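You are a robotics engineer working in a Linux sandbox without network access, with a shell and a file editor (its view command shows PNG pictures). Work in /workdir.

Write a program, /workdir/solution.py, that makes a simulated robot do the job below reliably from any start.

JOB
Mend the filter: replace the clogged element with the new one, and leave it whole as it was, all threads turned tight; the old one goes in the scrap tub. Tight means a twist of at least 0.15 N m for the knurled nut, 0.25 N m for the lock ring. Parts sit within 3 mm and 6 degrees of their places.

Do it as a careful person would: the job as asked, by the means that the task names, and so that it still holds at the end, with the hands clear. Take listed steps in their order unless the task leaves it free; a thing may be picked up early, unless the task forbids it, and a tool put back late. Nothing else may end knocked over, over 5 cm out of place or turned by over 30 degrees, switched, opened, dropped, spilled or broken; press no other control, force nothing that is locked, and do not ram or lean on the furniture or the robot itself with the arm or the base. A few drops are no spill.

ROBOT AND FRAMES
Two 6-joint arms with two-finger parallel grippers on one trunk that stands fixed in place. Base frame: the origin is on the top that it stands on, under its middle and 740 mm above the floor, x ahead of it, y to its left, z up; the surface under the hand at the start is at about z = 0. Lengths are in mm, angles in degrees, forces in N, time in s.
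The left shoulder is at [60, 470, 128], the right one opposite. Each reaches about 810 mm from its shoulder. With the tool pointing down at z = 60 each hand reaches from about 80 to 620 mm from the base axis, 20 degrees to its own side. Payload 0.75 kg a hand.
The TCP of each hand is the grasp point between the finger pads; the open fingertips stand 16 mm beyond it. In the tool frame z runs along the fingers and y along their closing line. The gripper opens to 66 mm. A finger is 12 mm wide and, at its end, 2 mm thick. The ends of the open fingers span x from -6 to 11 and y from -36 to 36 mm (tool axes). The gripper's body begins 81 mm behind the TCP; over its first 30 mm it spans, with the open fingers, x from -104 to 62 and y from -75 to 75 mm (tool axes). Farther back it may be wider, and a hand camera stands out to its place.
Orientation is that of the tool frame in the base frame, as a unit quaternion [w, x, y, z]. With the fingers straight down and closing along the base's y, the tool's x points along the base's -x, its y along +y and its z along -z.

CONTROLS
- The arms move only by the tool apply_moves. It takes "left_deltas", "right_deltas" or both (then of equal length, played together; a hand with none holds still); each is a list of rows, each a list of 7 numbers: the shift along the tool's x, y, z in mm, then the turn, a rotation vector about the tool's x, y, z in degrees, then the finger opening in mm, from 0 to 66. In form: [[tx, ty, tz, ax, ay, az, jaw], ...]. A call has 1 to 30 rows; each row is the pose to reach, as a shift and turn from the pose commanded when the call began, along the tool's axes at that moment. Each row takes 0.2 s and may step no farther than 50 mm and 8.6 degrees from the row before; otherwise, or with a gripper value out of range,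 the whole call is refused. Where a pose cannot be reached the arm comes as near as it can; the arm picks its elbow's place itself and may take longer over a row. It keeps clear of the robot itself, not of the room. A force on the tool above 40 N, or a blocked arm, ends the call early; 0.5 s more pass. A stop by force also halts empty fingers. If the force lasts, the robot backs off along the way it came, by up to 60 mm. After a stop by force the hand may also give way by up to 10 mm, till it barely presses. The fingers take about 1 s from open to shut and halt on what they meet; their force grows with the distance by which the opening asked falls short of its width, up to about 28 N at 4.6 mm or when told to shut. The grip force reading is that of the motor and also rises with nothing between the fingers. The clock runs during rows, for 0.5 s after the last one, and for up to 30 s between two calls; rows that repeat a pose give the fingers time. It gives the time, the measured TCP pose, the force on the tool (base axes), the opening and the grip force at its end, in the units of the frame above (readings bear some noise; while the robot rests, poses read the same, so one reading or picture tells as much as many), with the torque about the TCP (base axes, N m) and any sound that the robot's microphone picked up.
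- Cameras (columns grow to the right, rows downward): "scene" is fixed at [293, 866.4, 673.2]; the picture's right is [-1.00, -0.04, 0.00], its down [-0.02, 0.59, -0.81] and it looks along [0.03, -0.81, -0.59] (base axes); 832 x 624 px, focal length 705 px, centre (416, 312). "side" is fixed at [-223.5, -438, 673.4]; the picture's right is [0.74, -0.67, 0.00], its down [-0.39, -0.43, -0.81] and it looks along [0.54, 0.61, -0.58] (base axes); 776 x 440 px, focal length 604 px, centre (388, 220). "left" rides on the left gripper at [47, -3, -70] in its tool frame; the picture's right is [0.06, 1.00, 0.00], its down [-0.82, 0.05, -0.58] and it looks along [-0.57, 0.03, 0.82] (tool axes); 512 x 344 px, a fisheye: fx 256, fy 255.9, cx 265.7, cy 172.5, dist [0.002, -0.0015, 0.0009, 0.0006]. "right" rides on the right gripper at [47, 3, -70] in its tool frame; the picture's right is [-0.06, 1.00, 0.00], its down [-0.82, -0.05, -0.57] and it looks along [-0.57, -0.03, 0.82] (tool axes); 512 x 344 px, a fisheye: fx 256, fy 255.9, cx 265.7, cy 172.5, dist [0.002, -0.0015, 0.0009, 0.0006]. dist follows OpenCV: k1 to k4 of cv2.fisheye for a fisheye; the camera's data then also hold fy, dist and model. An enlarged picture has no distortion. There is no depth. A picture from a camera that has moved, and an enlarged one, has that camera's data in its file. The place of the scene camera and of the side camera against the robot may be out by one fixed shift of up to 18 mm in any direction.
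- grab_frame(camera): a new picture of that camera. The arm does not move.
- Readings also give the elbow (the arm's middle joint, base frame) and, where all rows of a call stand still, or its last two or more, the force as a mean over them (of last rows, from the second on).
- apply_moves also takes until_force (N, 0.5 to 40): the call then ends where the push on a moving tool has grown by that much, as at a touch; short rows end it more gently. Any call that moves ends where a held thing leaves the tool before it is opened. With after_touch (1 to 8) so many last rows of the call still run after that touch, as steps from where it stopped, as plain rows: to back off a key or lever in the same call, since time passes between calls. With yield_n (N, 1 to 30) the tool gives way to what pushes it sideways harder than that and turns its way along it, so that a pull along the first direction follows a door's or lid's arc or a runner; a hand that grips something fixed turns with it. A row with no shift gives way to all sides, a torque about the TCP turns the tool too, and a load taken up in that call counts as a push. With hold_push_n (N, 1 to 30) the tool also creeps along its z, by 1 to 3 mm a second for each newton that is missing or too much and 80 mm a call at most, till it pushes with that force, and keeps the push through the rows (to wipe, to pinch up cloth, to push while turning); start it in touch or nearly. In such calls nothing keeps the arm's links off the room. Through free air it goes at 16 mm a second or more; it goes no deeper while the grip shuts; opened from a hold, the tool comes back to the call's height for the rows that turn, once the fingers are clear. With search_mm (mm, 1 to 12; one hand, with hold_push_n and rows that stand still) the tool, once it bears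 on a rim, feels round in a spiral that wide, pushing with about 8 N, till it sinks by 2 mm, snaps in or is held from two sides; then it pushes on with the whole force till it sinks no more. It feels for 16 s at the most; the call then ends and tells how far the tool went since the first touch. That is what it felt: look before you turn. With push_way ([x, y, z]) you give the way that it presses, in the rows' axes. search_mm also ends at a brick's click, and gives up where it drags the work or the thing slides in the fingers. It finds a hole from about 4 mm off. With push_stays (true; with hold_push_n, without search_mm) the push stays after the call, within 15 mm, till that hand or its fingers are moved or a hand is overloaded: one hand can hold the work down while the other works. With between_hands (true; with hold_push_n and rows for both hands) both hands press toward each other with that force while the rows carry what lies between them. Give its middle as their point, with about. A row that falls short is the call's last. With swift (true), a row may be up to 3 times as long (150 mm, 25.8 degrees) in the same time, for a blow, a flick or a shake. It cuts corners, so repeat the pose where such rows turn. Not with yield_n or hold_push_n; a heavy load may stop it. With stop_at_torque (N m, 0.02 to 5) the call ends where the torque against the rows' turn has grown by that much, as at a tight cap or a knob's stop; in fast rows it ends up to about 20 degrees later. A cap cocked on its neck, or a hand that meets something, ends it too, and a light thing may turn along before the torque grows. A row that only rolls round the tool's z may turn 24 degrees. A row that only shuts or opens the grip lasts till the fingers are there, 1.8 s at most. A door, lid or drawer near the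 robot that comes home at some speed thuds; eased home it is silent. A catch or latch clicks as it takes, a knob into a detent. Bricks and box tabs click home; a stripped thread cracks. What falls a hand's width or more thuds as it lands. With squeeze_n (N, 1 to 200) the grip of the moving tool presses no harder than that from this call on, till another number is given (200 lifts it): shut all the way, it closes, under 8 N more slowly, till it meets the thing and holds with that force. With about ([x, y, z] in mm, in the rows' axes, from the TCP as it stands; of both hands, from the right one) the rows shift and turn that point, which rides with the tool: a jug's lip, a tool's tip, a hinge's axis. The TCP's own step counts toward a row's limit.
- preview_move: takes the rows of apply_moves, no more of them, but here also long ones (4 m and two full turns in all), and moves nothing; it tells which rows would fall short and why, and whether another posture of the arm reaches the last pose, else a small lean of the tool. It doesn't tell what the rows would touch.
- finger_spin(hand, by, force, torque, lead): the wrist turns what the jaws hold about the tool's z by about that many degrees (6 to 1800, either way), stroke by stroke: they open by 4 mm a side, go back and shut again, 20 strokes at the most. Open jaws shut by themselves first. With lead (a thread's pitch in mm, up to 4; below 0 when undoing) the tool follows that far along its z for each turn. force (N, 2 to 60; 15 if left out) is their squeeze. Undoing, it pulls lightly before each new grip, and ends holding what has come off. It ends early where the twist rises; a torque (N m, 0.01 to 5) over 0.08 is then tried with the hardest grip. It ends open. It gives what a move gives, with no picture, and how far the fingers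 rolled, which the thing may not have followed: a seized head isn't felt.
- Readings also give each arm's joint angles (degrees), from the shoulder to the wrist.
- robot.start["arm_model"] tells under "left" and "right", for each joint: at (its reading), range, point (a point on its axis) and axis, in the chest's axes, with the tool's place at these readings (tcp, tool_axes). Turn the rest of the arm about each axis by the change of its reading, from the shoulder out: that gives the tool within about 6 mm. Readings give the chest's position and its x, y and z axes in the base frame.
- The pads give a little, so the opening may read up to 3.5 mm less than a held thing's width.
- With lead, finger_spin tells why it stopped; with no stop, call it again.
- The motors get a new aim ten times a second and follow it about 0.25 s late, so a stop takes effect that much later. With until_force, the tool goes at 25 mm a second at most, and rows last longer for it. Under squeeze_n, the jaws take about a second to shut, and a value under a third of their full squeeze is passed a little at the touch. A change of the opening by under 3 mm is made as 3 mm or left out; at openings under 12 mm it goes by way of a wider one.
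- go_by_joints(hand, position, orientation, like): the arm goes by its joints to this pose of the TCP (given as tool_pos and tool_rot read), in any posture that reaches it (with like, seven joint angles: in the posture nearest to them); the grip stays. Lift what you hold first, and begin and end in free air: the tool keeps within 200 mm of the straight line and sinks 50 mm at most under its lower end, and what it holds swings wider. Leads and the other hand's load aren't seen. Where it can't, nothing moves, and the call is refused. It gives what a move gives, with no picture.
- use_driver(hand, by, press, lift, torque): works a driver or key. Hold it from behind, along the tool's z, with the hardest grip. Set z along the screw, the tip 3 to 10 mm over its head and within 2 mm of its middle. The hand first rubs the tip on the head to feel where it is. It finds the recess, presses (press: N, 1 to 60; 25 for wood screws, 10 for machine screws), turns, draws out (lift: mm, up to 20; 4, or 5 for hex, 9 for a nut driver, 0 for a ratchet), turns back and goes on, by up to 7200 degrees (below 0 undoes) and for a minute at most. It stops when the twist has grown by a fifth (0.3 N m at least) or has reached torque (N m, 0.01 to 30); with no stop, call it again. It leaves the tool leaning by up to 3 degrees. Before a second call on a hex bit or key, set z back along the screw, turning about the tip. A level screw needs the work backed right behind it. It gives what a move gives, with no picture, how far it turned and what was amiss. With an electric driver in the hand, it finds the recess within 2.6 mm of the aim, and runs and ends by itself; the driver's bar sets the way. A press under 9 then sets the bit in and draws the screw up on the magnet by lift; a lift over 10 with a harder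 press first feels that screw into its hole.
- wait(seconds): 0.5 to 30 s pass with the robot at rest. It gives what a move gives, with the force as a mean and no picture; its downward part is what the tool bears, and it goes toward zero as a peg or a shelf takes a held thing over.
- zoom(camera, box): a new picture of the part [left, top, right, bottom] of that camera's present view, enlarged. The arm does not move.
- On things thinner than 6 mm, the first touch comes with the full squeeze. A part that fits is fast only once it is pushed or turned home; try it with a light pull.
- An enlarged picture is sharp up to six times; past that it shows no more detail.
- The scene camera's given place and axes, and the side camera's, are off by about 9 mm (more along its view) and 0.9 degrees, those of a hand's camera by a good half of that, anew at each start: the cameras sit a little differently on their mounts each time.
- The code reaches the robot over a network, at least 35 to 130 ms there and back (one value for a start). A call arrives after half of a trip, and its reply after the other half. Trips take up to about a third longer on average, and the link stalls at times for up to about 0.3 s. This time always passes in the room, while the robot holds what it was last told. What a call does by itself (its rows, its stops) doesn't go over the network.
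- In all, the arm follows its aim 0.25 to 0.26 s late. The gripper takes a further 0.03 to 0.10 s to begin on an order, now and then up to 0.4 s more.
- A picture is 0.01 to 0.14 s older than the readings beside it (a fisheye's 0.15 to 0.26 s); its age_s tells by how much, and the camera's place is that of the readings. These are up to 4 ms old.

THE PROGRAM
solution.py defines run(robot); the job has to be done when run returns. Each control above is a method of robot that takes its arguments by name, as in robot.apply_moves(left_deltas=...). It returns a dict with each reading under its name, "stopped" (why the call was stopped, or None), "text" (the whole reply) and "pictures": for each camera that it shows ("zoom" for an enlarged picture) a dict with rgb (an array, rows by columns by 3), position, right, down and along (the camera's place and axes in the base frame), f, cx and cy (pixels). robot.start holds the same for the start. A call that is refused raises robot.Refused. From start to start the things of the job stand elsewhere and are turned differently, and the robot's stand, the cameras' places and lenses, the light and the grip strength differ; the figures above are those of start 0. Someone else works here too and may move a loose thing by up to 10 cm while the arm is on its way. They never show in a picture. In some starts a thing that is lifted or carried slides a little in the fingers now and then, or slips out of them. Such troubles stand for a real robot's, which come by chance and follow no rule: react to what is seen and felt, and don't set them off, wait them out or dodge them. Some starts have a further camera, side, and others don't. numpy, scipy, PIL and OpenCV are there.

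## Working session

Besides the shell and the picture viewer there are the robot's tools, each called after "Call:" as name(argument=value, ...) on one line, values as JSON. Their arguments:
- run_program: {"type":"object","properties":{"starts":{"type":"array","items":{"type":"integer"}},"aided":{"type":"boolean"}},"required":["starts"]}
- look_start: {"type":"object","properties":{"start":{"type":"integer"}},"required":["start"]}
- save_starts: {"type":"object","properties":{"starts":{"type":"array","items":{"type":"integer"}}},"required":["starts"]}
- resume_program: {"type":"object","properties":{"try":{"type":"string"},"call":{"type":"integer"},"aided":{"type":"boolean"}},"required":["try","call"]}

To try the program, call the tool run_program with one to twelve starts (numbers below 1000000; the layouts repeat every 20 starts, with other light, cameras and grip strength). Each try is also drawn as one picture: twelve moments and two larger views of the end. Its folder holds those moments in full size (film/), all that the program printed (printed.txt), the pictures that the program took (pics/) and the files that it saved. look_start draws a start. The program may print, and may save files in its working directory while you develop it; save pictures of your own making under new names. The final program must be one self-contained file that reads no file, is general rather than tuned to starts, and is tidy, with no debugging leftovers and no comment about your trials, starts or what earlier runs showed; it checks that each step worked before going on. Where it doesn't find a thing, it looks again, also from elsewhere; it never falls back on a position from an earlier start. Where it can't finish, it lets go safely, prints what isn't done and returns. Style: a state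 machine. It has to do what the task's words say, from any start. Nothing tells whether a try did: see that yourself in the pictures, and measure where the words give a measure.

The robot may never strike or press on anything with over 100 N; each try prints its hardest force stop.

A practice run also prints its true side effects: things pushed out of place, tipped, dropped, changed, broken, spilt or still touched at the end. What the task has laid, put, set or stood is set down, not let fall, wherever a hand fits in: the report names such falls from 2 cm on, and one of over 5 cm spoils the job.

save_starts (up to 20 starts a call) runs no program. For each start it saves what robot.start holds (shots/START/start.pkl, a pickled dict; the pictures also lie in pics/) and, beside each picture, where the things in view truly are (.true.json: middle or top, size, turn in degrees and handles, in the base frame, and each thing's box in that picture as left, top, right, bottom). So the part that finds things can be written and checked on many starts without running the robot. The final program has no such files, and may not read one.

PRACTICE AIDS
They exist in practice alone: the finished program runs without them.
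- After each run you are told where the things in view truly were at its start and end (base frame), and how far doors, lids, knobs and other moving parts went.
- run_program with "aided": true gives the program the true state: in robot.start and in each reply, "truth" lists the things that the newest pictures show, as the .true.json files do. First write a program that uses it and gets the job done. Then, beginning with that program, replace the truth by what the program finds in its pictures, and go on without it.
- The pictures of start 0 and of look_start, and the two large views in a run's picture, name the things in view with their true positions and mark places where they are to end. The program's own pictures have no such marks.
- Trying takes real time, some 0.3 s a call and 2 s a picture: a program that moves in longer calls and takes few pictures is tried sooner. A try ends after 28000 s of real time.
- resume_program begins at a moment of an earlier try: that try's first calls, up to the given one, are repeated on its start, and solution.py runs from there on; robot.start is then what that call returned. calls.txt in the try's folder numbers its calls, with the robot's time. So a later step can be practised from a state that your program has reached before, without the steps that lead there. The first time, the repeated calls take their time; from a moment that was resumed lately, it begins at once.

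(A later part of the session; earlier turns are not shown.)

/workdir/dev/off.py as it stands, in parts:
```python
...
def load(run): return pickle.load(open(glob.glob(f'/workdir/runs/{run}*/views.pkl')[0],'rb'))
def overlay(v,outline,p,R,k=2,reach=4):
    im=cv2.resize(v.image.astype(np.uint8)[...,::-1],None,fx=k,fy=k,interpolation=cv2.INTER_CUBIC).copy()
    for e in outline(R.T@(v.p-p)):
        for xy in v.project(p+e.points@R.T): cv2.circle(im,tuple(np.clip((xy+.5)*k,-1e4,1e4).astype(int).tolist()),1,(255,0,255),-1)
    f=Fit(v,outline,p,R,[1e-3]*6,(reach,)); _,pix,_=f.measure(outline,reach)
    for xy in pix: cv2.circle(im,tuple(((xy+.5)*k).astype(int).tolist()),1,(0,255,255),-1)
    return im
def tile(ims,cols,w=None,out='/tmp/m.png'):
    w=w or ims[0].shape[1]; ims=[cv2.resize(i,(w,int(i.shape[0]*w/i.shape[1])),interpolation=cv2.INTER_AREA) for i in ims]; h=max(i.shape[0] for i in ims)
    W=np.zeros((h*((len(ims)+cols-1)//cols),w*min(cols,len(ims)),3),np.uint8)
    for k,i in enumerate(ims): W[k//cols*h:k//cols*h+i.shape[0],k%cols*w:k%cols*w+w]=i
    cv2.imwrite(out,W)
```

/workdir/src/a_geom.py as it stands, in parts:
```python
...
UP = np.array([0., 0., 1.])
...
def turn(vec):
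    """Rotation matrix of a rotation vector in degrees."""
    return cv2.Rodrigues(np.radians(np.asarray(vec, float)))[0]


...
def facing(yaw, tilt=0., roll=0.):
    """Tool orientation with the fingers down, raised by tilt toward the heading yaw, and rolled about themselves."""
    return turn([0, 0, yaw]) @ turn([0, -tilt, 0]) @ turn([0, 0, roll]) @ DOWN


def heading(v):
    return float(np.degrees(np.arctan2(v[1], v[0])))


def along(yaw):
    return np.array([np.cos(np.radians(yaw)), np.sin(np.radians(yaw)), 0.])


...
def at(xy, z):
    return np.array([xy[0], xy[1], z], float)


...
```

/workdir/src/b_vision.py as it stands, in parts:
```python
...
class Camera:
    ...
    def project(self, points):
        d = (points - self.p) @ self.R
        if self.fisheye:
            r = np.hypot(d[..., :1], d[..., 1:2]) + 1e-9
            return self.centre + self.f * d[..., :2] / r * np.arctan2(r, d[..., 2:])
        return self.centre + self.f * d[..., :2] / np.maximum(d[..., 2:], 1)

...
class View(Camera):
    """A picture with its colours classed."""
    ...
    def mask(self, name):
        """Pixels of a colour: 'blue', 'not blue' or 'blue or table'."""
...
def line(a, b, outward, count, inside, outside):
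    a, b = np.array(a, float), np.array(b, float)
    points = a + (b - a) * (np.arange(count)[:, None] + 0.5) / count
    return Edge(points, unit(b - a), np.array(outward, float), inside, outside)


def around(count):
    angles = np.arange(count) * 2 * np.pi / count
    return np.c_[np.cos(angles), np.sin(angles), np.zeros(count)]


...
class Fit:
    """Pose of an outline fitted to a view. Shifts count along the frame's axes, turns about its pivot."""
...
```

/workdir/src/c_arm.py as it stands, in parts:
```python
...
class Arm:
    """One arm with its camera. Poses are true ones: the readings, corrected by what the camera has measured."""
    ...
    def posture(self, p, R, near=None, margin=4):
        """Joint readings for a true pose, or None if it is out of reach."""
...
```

View /tmp/m.png

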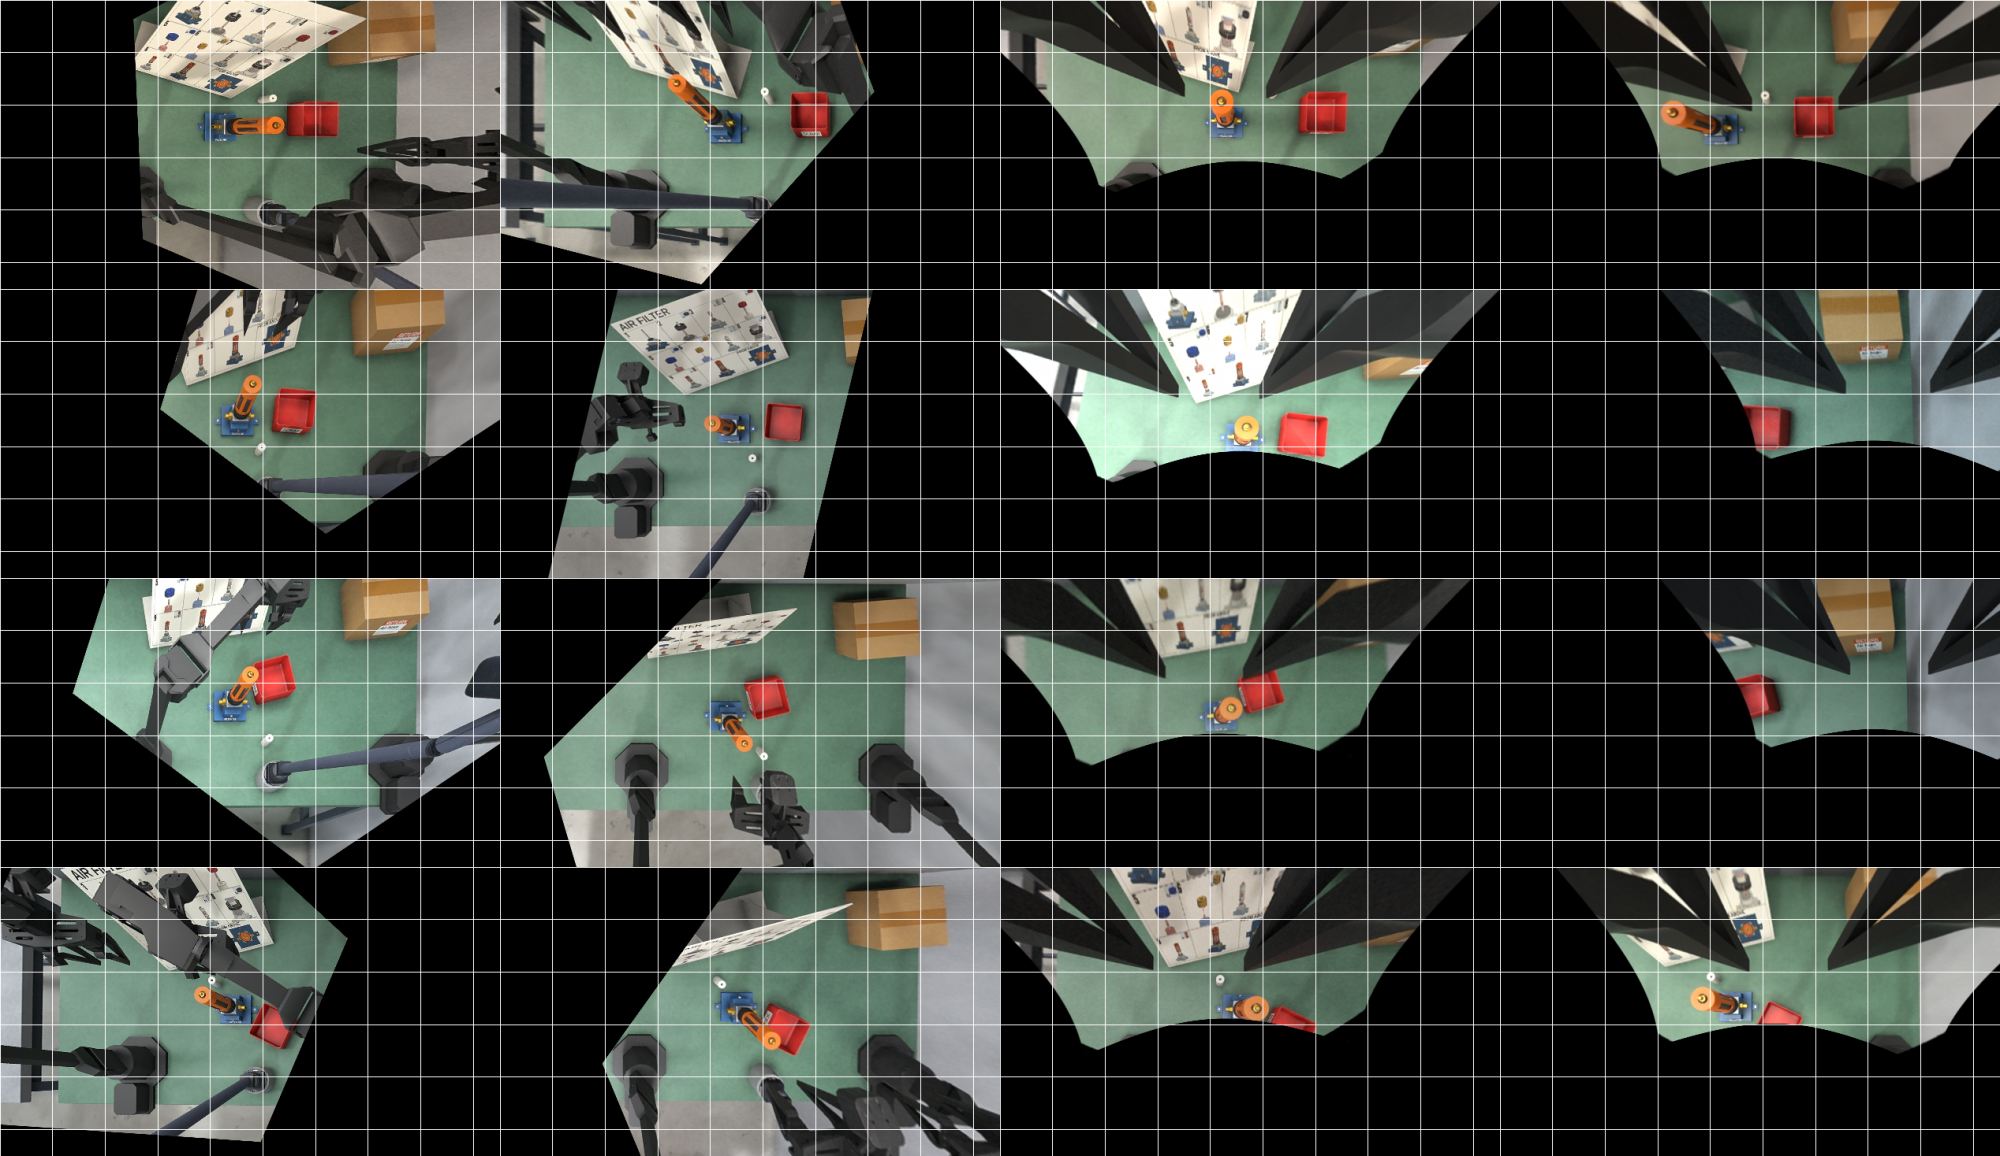

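```bash
cd /workdir && cat > dev/cls.py <<'E'
PAL={'table':(60,110,60),'black':(0,0,0),'blue':(200,140,60),'deep blue':(255,0,0),'white':(255,255,255),'brown':(30,60,110),'brass':(0,220,220),'orange':(0,130,255),'red':(0,0,255)}
def classes(v):
    im=np.full(v.image.shape,128,np.uint8)
    for k,c in PAL.items(): im[v.mask(k)>0]=c
    return im
E
python3 - <<'E'
exec(open('dev/off.py').read()); exec(open('dev/cls.py').read())
ims=[]
for s in range(20):
    st=pickle.load(open(f'shots/{s}/start.pkl','rb'))
    for k in ('left','right'):
        v=View(st['pictures'][k]); t=v.image[v.mask('table')>0]
        print(s,k,np.percentile(t,[50,95],axis=0).astype(int).tolist(),end='  ')
        if np.median(t[:,1])>190 or np.median(t[:,1])<95: ims+=[v.image[...,::-1].astype(np.uint8),classes(v)]
    print()
tile(ims[:24],4,500)
E
```

```text
0 left [[121, 144, 118], [145, 166, 140]]  0 right [[82, 101, 79], [117, 135, 110]]  
1 left [[148, 172, 141], [163, 189, 156]]  1 right [[129, 152, 124], [148, 171, 141]]  
2 left [[151, 175, 148], [179, 205, 174]]  2 right [[116, 145, 117], [157, 183, 154]]  
3 left [[178, 223, 194], [205, 253, 221]]  3 right [[95, 132, 117], [113, 152, 137]]  
4 left [[110, 140, 112], [132, 158, 131]]  4 right [[103, 135, 112], [142, 180, 154]]  
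5 left [[131, 150, 125], [151, 172, 145]]  5 right [[115, 142, 119], [139, 165, 141]]  
6 left [[118, 146, 124], [131, 161, 138]]  6 right [[100, 119, 98], [134, 154, 130]]  
7 left [[111, 140, 118], [127, 157, 135]]  7 right [[96, 125, 111], [113, 145, 130]]  
8 left [[153, 180, 148], [168, 198, 163]]  8 right [[138, 166, 134], [177, 207, 170]]  
9 left [[140, 183, 165], [169, 218, 199]]  9 right [[115, 147, 125], [156, 190, 166]]  
10 left [[132, 156, 132], [147, 173, 147]]  10 right [[125, 149, 117], [168, 190, 156]]  
11 left [[111, 139, 121], [136, 164, 145]]  11 right [[100, 132, 116], [139, 172, 157]]  
12 left [[110, 133, 116], [131, 156, 137]]  12 right [[110, 142, 117], [153, 185, 158]]  
13 left [[102, 139, 121], [118, 158, 140]]  13 right [[111, 136, 114], [131, 159, 134]]  
14 left [[140, 173, 143], [163, 199, 167]]  14 right [[103, 134, 111], [137, 170, 145]]  
15 left [[123, 153, 137], [146, 177, 161]]  15 right [[119, 149, 132], [141, 171, 153]]  
16 left [[120, 147, 121], [144, 171, 145]]  16 right [[91, 116, 96], [111, 135, 114]]  
17 left [[128, 162, 141], [148, 182, 160]]  17 right [[117, 149, 126], [150, 180, 157]]  
18 left [[104, 134, 114], [125, 153, 135]]  18 right [[108, 132, 108], [152, 176, 150]]  
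19 left [[114, 134, 108], [128, 147, 121]]  19 right [[83, 101, 80], [116, 134, 110]]  
```

View /tmp/m.png

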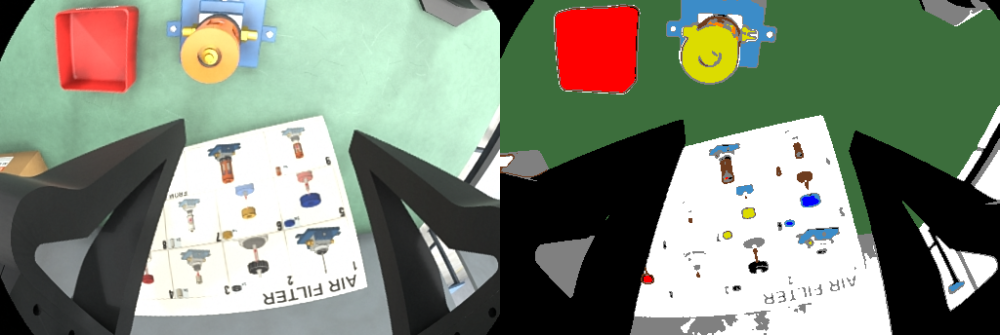

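```bash
cd /workdir && python3 - <<'E'
exec(open('dev/off.py').read())
class Rb: start=pickle.load(open('shots/0/start.pkl','rb'))
L=Arm(Rb,'left')
import time
for F in ((270,150),(320,50),(320,150),(270,100),(270,50)):
    F=at(F,0); yaw=heading(F-L.chain.shoulder); print(F,round(yaw))
    for tilt in (45,):
        q=None
        for d in (0,10,20,30,45,60,80,100,115,130,145):
            R=facing(yaw+d,tilt); t=time.time(); q1=L.posture(at(F,65.5)-R@[3,0,7],R); q2=L.posture(at(F-25*along(yaw+d),65.5)-R@[3,0,7],R,q1) if q1 is not None else None
            print('  ',d,q1,q2,round(time.time()-t,4))
E
grep -h "NOTE" runs/*/log.txt | cut -c1-400 | sort | uniq | head -20
```

```text
[270. 150.   0.] -57
   0 [ 56.72  -5.03 141.69   0.04  -1.63  -0.09] [ 56.72  -9.39 146.51   0.07  -2.09  -0.12] 0.0016
   10 [ 62.64  -4.44 141.01 -92.09  11.18 103.49] [ 64.44  -8.57 145.65 -92.94  12.43 105.7 ] 0.0019
   20 [ 67.97  -2.77 139.02 -81.77  21.74 104.34] [ 71.18  -6.3  143.15 -81.63  23.84 106.72] 0.0017
   30 [ 72.3   -0.25 135.87 -74.35  31.61 107.58] [ 76.38  -2.98 139.27 -73.62  34.15 110.2 ] 0.0018
   45 [ 76.63   4.56 129.46 -64.84  44.99 112.87] [ 81.12   3.07 131.5  -63.51  47.64 115.49] 0.0018
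   60 [ 78.57  10.   121.63 -56.53  56.98 118.02] [ 82.85   9.61 122.21 -54.9   59.5  120.32] 0.0014
   80 [ 78.33  17.46 110.   -46.88  71.48 124.88] [ 81.93  18.34 108.58 -45.2   73.92 126.55] 0.0013
   100 [ 75.89  24.66  98.01 -38.29  84.7  132.39] [ 78.7   26.69  94.52 -36.87  87.32 133.39] 0.0013
   115 [ 73.1   29.64  89.36 -32.09  93.74 138.84] [ 75.35  32.53  84.23 -30.99  96.69 139.36] 0.0012
   130 [ 69.78  34.06  81.48 -25.71 101.79 146.32] [ 71.47  37.82  74.65 -25.   105.23 146.41] 0.0012
   145 [ 66.08  37.69  74.89 -18.8  108.44 155.05] [ 67.25  42.3   66.35 -18.47 112.51 154.82] 0.0012
[320.  50.   0.] -58
   0 [ 58.24  12.25 118.21  -0.04   4.57  -0.02] [ 58.24   8.52 123.81  -0.06   2.71   0.01] 0.0013
   10 [ 62.3   12.71 117.51 -60.35  11.39  69.86] [ 63.36   9.1  122.96 -69.65  11.33  80.05] 0.0015
   20 [ 66.05  14.05 115.43 -65.71  21.21  84.59] [ 68.02  10.78 120.45 -69.97  21.93  90.54] 0.0016
   30 [ 69.27  16.17 112.08 -64.05  31.05  91.98] [ 71.9   13.41 116.43 -66.13  32.23  96.36] 0.0014
   45 [ 72.79  20.54 104.95 -58.85  45.37  99.53] [ 75.93  18.71 107.98 -59.23  46.94 102.75] 0.0014
   60 [ 74.69  25.98  95.74 -53.15  59.14 105.54] [ 77.9   25.16  97.16 -52.67  60.95 107.98] 0.0013
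   80 [ 75.05  34.42  80.83 -46.07  76.93 112.76] [ 77.94  35.07  79.65 -45.16  79.17 114.24] 0.0011
   100 [ 73.51  44.05  63.08 -39.86  94.57 119.86] [ 75.87  46.69  58.1  -39.19  97.82 120.12] 0.0011
   115 [ 71.47  52.46  47.08 -35.77 108.29 125.29] [ 73.39  58.3   35.73 -36.2  113.86 123.47] 0.0013
   130 None None 0.0009
   145 None None 0.0046
[320. 150.   0.] -51
   0 [ 50.9   -0.19 135.78   0.02  -0.56  -0.07] [ 50.9   -4.26 140.79   0.07  -1.5   -0.13] 0.0014
   10 [ 56.18   0.35 135.11 -86.75  10.75  97.58] [ 57.7   -3.54 139.94 -90.56  11.78 102.58] 0.0019
   20 [ 60.98   1.87 133.11 -79.09  21.14 100.56] [ 63.74  -1.51 137.47 -80.35  22.87 104.04] 0.0017
   30 [ 64.95   4.21 129.95 -72.61  30.98 104.28] [ 68.52   1.51 133.59 -72.75  33.13 107.4 ] 0.0016
   45 [ 69.05   8.79 123.42 -63.84  44.61 109.76] [ 73.09   7.21 125.71 -63.02  46.96 112.52] 0.0014
   60 [ 71.02  14.11 115.33 -56.01  57.09 114.98] [ 74.95  13.6  116.13 -54.71  59.42 117.28] 0.0014
   80 [ 71.    21.66 103.09 -46.85  72.44 121.92] [ 74.38  22.45 101.76 -45.39  74.82 123.53] 0.0013
   100 [ 68.86  29.2   90.14 -38.7   86.67 129.49] [ 71.54  31.26  86.49 -37.44  89.37 130.37] 0.0012
   115 [ 66.31  34.58  80.54 -32.79  96.56 136.02] [ 68.46  37.67  74.91 -31.87  99.75 136.33] 0.0012
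   130 [ 63.22  39.52  71.51 -26.63 105.53 143.65] [ 64.85  43.77  63.6  -26.18 109.5  143.39] 0.0013
   145 [ 59.75  43.74  63.65 -19.8  113.17 152.73] [ 60.88  49.31  53.12 -19.83 118.21 152.01] 0.0013
[270. 100.   0.] -60
   0 [ 60.42   1.88 133.09  -0.05   0.06   0.  ] [ 60.42  -2.1  138.18   0.01  -1.05  -0.07] 0.0014
   10 [ 65.45   2.39 132.41 -83.43  10.63  94.03] [ 66.88  -1.41 137.34 -88.49  11.55 100.21] 0.0018
   20 [ 70.05   3.87 130.41 -77.46  20.97  98.48] [ 72.64   0.53 134.87 -79.3   22.55 102.42] 0.0017
   30 [ 73.87   6.15 127.23 -71.57  30.81 102.59] [ 77.26   3.46 130.98 -72.06  32.8  105.93] 0.0015
   45 [ 77.87  10.66 120.64 -63.24  44.56 108.27] [ 81.74   9.04 123.05 -62.64  46.77 111.1 ] 0.0014
   60 [ 79.84  15.96 112.42 -55.68  57.25 113.57] [ 83.64  15.39 113.31 -54.53  59.49 115.88] 0.0014
   80 [ 79.91  23.58  99.86 -46.79  72.97 120.56] [ 83.2   24.33  98.57 -45.42  75.33 122.14] 0.0013
   100 [ 77.88  31.31  86.41 -38.86  87.66 128.14] [ 80.51  33.4   82.66 -37.69  90.41 128.95] 0.0012
   115 [ 75.43  36.93  76.27 -33.12  97.97 134.66] [ 77.54  40.16  70.33 -32.31 101.31 134.85] 0.0012
   130 [ 72.43  42.19  66.56 -27.12 107.44 142.31] [ 74.04  46.79  57.92 -26.82 111.74 141.82] 0.0013
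   145 [ 69.05  46.81  57.87 -20.37 115.65 151.5 ] [ 70.17  53.16  45.74 -20.69 121.45 150.35] 0.0013
[270.  50.   0.] -63
   0 [ 63.43   8.61 123.68  -0.06   2.75   0.  ] [ 63.43   4.83 129.08  -0.11   1.12   0.05] 0.0014
   10 [ 67.79   9.08 122.99 -69.19  10.8   79.07] [ 68.96   5.44 128.24 -77.59  11.17  88.43] 0.0017
   20 [ 71.81  10.45 120.95 -70.39  20.88  90.  ] [ 73.96   7.18 125.75 -73.93  21.93  95.35] 0.0016
   30 [ 75.22  12.6  117.68 -67.07  30.75  96.05] [ 78.08   9.88 121.8  -68.64  32.22 100.1 ] 0.0015
   45 [ 78.9   16.97 110.78 -60.62  44.87 102.81] [ 82.27  15.23 113.58 -60.68  46.66 105.89] 0.0014
   60 [ 80.84  22.31 102.   -54.19  58.25 108.53] [ 84.23  21.58 103.22 -53.48  60.22 110.91] 0.0013
   80 [ 81.12  30.35  88.1  -46.39  75.27 115.69] [ 84.13  31.03  86.9  -45.32  77.54 117.21] 0.0013
   100 [ 79.42  39.07  72.35 -39.45  91.7  123.12] [ 81.87  41.41  68.02 -38.57  94.7  123.65] 0.0012
   115 [ 77.25  45.98  59.45 -34.54 103.8  129.3 ] [ 79.23  50.16  51.5  -34.22 108.   128.74] 0.0013
   130 [ 74.53  53.39  45.29 -29.55 115.89 136.32] None 0.0013
   145 None None 0.0009
   NOTE heard: pop
   NOTE left joints allow a turn about the tool's z of: [130.0, -210.0]
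   NOTE left joints allow a turn about the tool's z of: [170.0, -170.0]
   NOTE left joints allow a turn about the tool's z of: [170.0, -170.0] | heard: pop
   NOTE left joints allow a turn about the tool's z of: [170.0, -180.0]
   NOTE left joints allow a turn about the tool's z of: [180.0, -180.0]
   NOTE left joints allow a turn about the tool's z of: [200.0, -150.0]
   NOTE left joints allow a turn about the tool's z of: [250.0, -100.0]
   NOTE left joints allow a turn about the tool's z of: [250.0, -90.0]
   NOTE left joints allow a turn about the tool's z of: [260.0, -80.0]
   NOTE left joints allow a turn about the tool's z of: [260.0, -90.0]
   NOTE left joints allow a turn about the tool's z of: [270.0, -70.0]
   NOTE left joints allow a turn about the tool's z of: [290.0, -50.0]
   NOTE left joints allow a turn about the tool's z of: [70.0, -270.0]
   NOTE right joints allow a turn about the tool's z of: [150.0, -190.0]
  47    NOTE heard: pop
 343    NOTE stops so far: 1, the hardest at 44 N | stopped in row 11 (left hand): the force on the tool passed its limit at 44 N (the readings are from after the stop); the commanded pose is now the measured one
 441    NOTE fingers rolled: -103.0 | strokes: 4
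 544    NOTE fingers rolled: -212.0 | strokes: 5
 609    NOTE fingers rolled: -360.0 | strokes: 4
```

```bash
cd /workdir && python3 - <<'E'
exec(open('dev/off.py').read())
import json
for s in range(20):
    st=pickle.load(open(f'shots/{s}/start.pkl','rb')); print(s,st['left_tool_pos'],st['right_tool_pos'],st['chest position'],list(st['pictures']),st['left_finger_gap'])
def tub_outline(top,foot,h):
    def o(eye):
        E=[]
        for out in around(4):
            side=np.cross(UP,out); half,z=(foot,0.5) if eye@out>top+(top-foot)*(eye[2]-h)/h else (top,h)
            E.append(line(at(half*out-50*side,z),at(half*out+50*side,z),out,20,'red','not red'))
        return E
    return o
ims=[]
for s,k in ((0,'right'),(7,'left'),(10,'right'),(0,'scene'),(3,'side'),(8,'scene')):
    st=pickle.load(open(f'shots/{s}/start.pkl','rb')); v=View(st['pictures'][k])
    t=[t for t in json.load(open(glob.glob(f'shots/{s}/pics/*{k}*.true.json')[0]))['things'] if t['name']=='scrap tub' and 'centre' in t][0]
    res=[]
    for top in (64,65):
      for foot in (58,60,62,64,65):
        f=Fit(v,tub_outline(top,foot,45),at(t['centre'],0),turn([0,0,t['yaw']]),[20,20,20,2,2,3],(30,15,8,4)); res.append((np.mean(f.misses).round(2),top,foot,f.count,f.x[2].round()))
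    print(sorted(res)[:3]); px=v.project(f.p).astype(int)
    ims.append(overlay(v,tub_outline(65,65,45),f.p,f.R,3)[max(0,px[1]*3-250):px[1]*3+250,max(0,px[0]*3-250):px[0]*3+250])
tile(ims,3,500)
E
```

```text
0 [261.2, 125.1, 324.2] [272.1, -95.8, 324.2] [-0.1, 0.0, 128.1] ['scene', 'right', 'left', 'side'] 66.0
1 [299.6, 293.1, 325.7] [300.5, -469.6, 324.1] [-0.0, 0.1, 127.9] ['scene', 'right', 'left', 'side'] 65.9
2 [271.5, 102.2, 324.1] [255.3, -134.5, 324.6] [-0.1, -0.1, 127.9] ['scene', 'right', 'left', 'side'] 66.0
3 [256.7, 134.9, 324.2] [300.4, -470.3, 324.0] [-0.0, -0.0, 128.1] ['scene', 'right', 'left', 'side'] 66.0
4 [300.4, 468.8, 324.1] [292.3, -199.5, 324.9] [-0.0, 0.0, 127.9] ['scene', 'right', 'left', 'side'] 65.9
5 [270.8, 229.3, 353.3] [300.5, -470.5, 324.3] [-0.0, -0.0, 128.2] ['scene', 'right', 'left', 'side'] 65.9
6 [264.5, 118.3, 324.4] [276.9, -81.4, 323.6] [-0.1, 0.0, 128.0] ['scene', 'right', 'left', 'side'] 66.0
7 [282.7, 214.6, 324.9] [300.4, -470.2, 324.5] [0.1, 0.0, 128.1] ['scene', 'right', 'left', 'side'] 66.0
8 [282.2, 70.0, 322.7] [305.5, -178.8, 324.4] [0.1, -0.2, 128.2] ['scene', 'right', 'left', 'side'] 66.0
9 [257.1, 133.6, 324.6] [276.2, -81.8, 323.5] [0.0, 0.1, 127.9] ['scene', 'right', 'left', 'side'] 66.0
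10 [252.3, 142.8, 346.2] [278.0, -78.4, 323.8] [-0.0, 0.1, 128.1] ['scene', 'right', 'left', 'side'] 66.1
11 [256.1, 135.4, 324.3] [273.9, -91.4, 323.5] [0.0, -0.0, 127.9] ['scene', 'right', 'left', 'side'] 65.9
12 [296.6, 193.8, 324.9] [277.3, -79.5, 323.9] [-0.0, 0.1, 128.2] ['scene', 'right', 'left', 'side'] 66.1
13 [300.4, 188.1, 324.3] [300.3, -469.8, 324.3] [0.2, 0.0, 127.8] ['scene', 'right', 'left', 'side'] 65.9
14 [257.2, 133.2, 324.3] [276.8, -81.2, 323.7] [-0.1, 0.1, 127.9] ['scene', 'right', 'left', 'side'] 66.0
15 [299.6, 189.5, 324.5] [300.3, -469.1, 324.0] [-0.0, -0.1, 128.1] ['scene', 'right', 'left', 'side'] 66.0
16 [307.9, 176.0, 324.5] [300.1, -470.2, 324.1] [0.1, -0.2, 128.1] ['scene', 'right', 'left', 'side'] 66.1
17 [262.4, 123.5, 324.2] [268.6, -105.3, 324.0] [0.3, 0.1, 128.0] ['scene', 'right', 'left', 'side'] 65.9
18 [294.9, 197.3, 324.8] [277.8, -79.8, 326.3] [0.1, 0.2, 128.1] ['scene', 'right', 'left', 'side'] 66.0
19 [307.3, 175.7, 324.0] [276.9, -81.3, 324.0] [-0.1, -0.0, 127.8] ['scene', 'right', 'left', 'side'] 66.0
[(np.float64(0.24), 64, 58, 79, np.float64(16.0)), (np.float64(0.24), 65, 58, 78, np.float64(13.0)), (np.float64(0.3), 65, 60, 79, np.float64(9.0))]
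[(np.float64(0.29), 64, 58, 75, np.float64(-40.0)), (np.float64(0.3), 65, 58, 75, np.float64(-45.0)), (np.float64(0.32), 64, 60, 75, np.float64(-43.0))]
[(np.float64(0.28), 65, 58, 76, np.float64(18.0)), (np.float64(0.33), 64, 58, 75, np.float64(21.0)), (np.float64(0.58), 65, 60, 77, np.float64(15.0))]
[(np.float64(0.2), 64, 64, 78, np.float64(-21.0)), (np.float64(0.23), 64, 58, 77, np.float64(-21.0)), (np.float64(0.23), 64, 62, 77, np.float64(-21.0))]
[(np.float64(0.33), 65, 58, 80, np.float64(-25.0)), (np.float64(0.37), 64, 58, 80, np.float64(-13.0)), (np.float64(0.42), 65, 60, 80, np.float64(-31.0))]
[(np.float64(0.21), 65, 60, 50, np.float64(-14.0)), (np.float64(0.24), 64, 60, 49, np.float64(-6.0)), (np.float64(0.27), 65, 58, 48, np.float64(0.0))]
```

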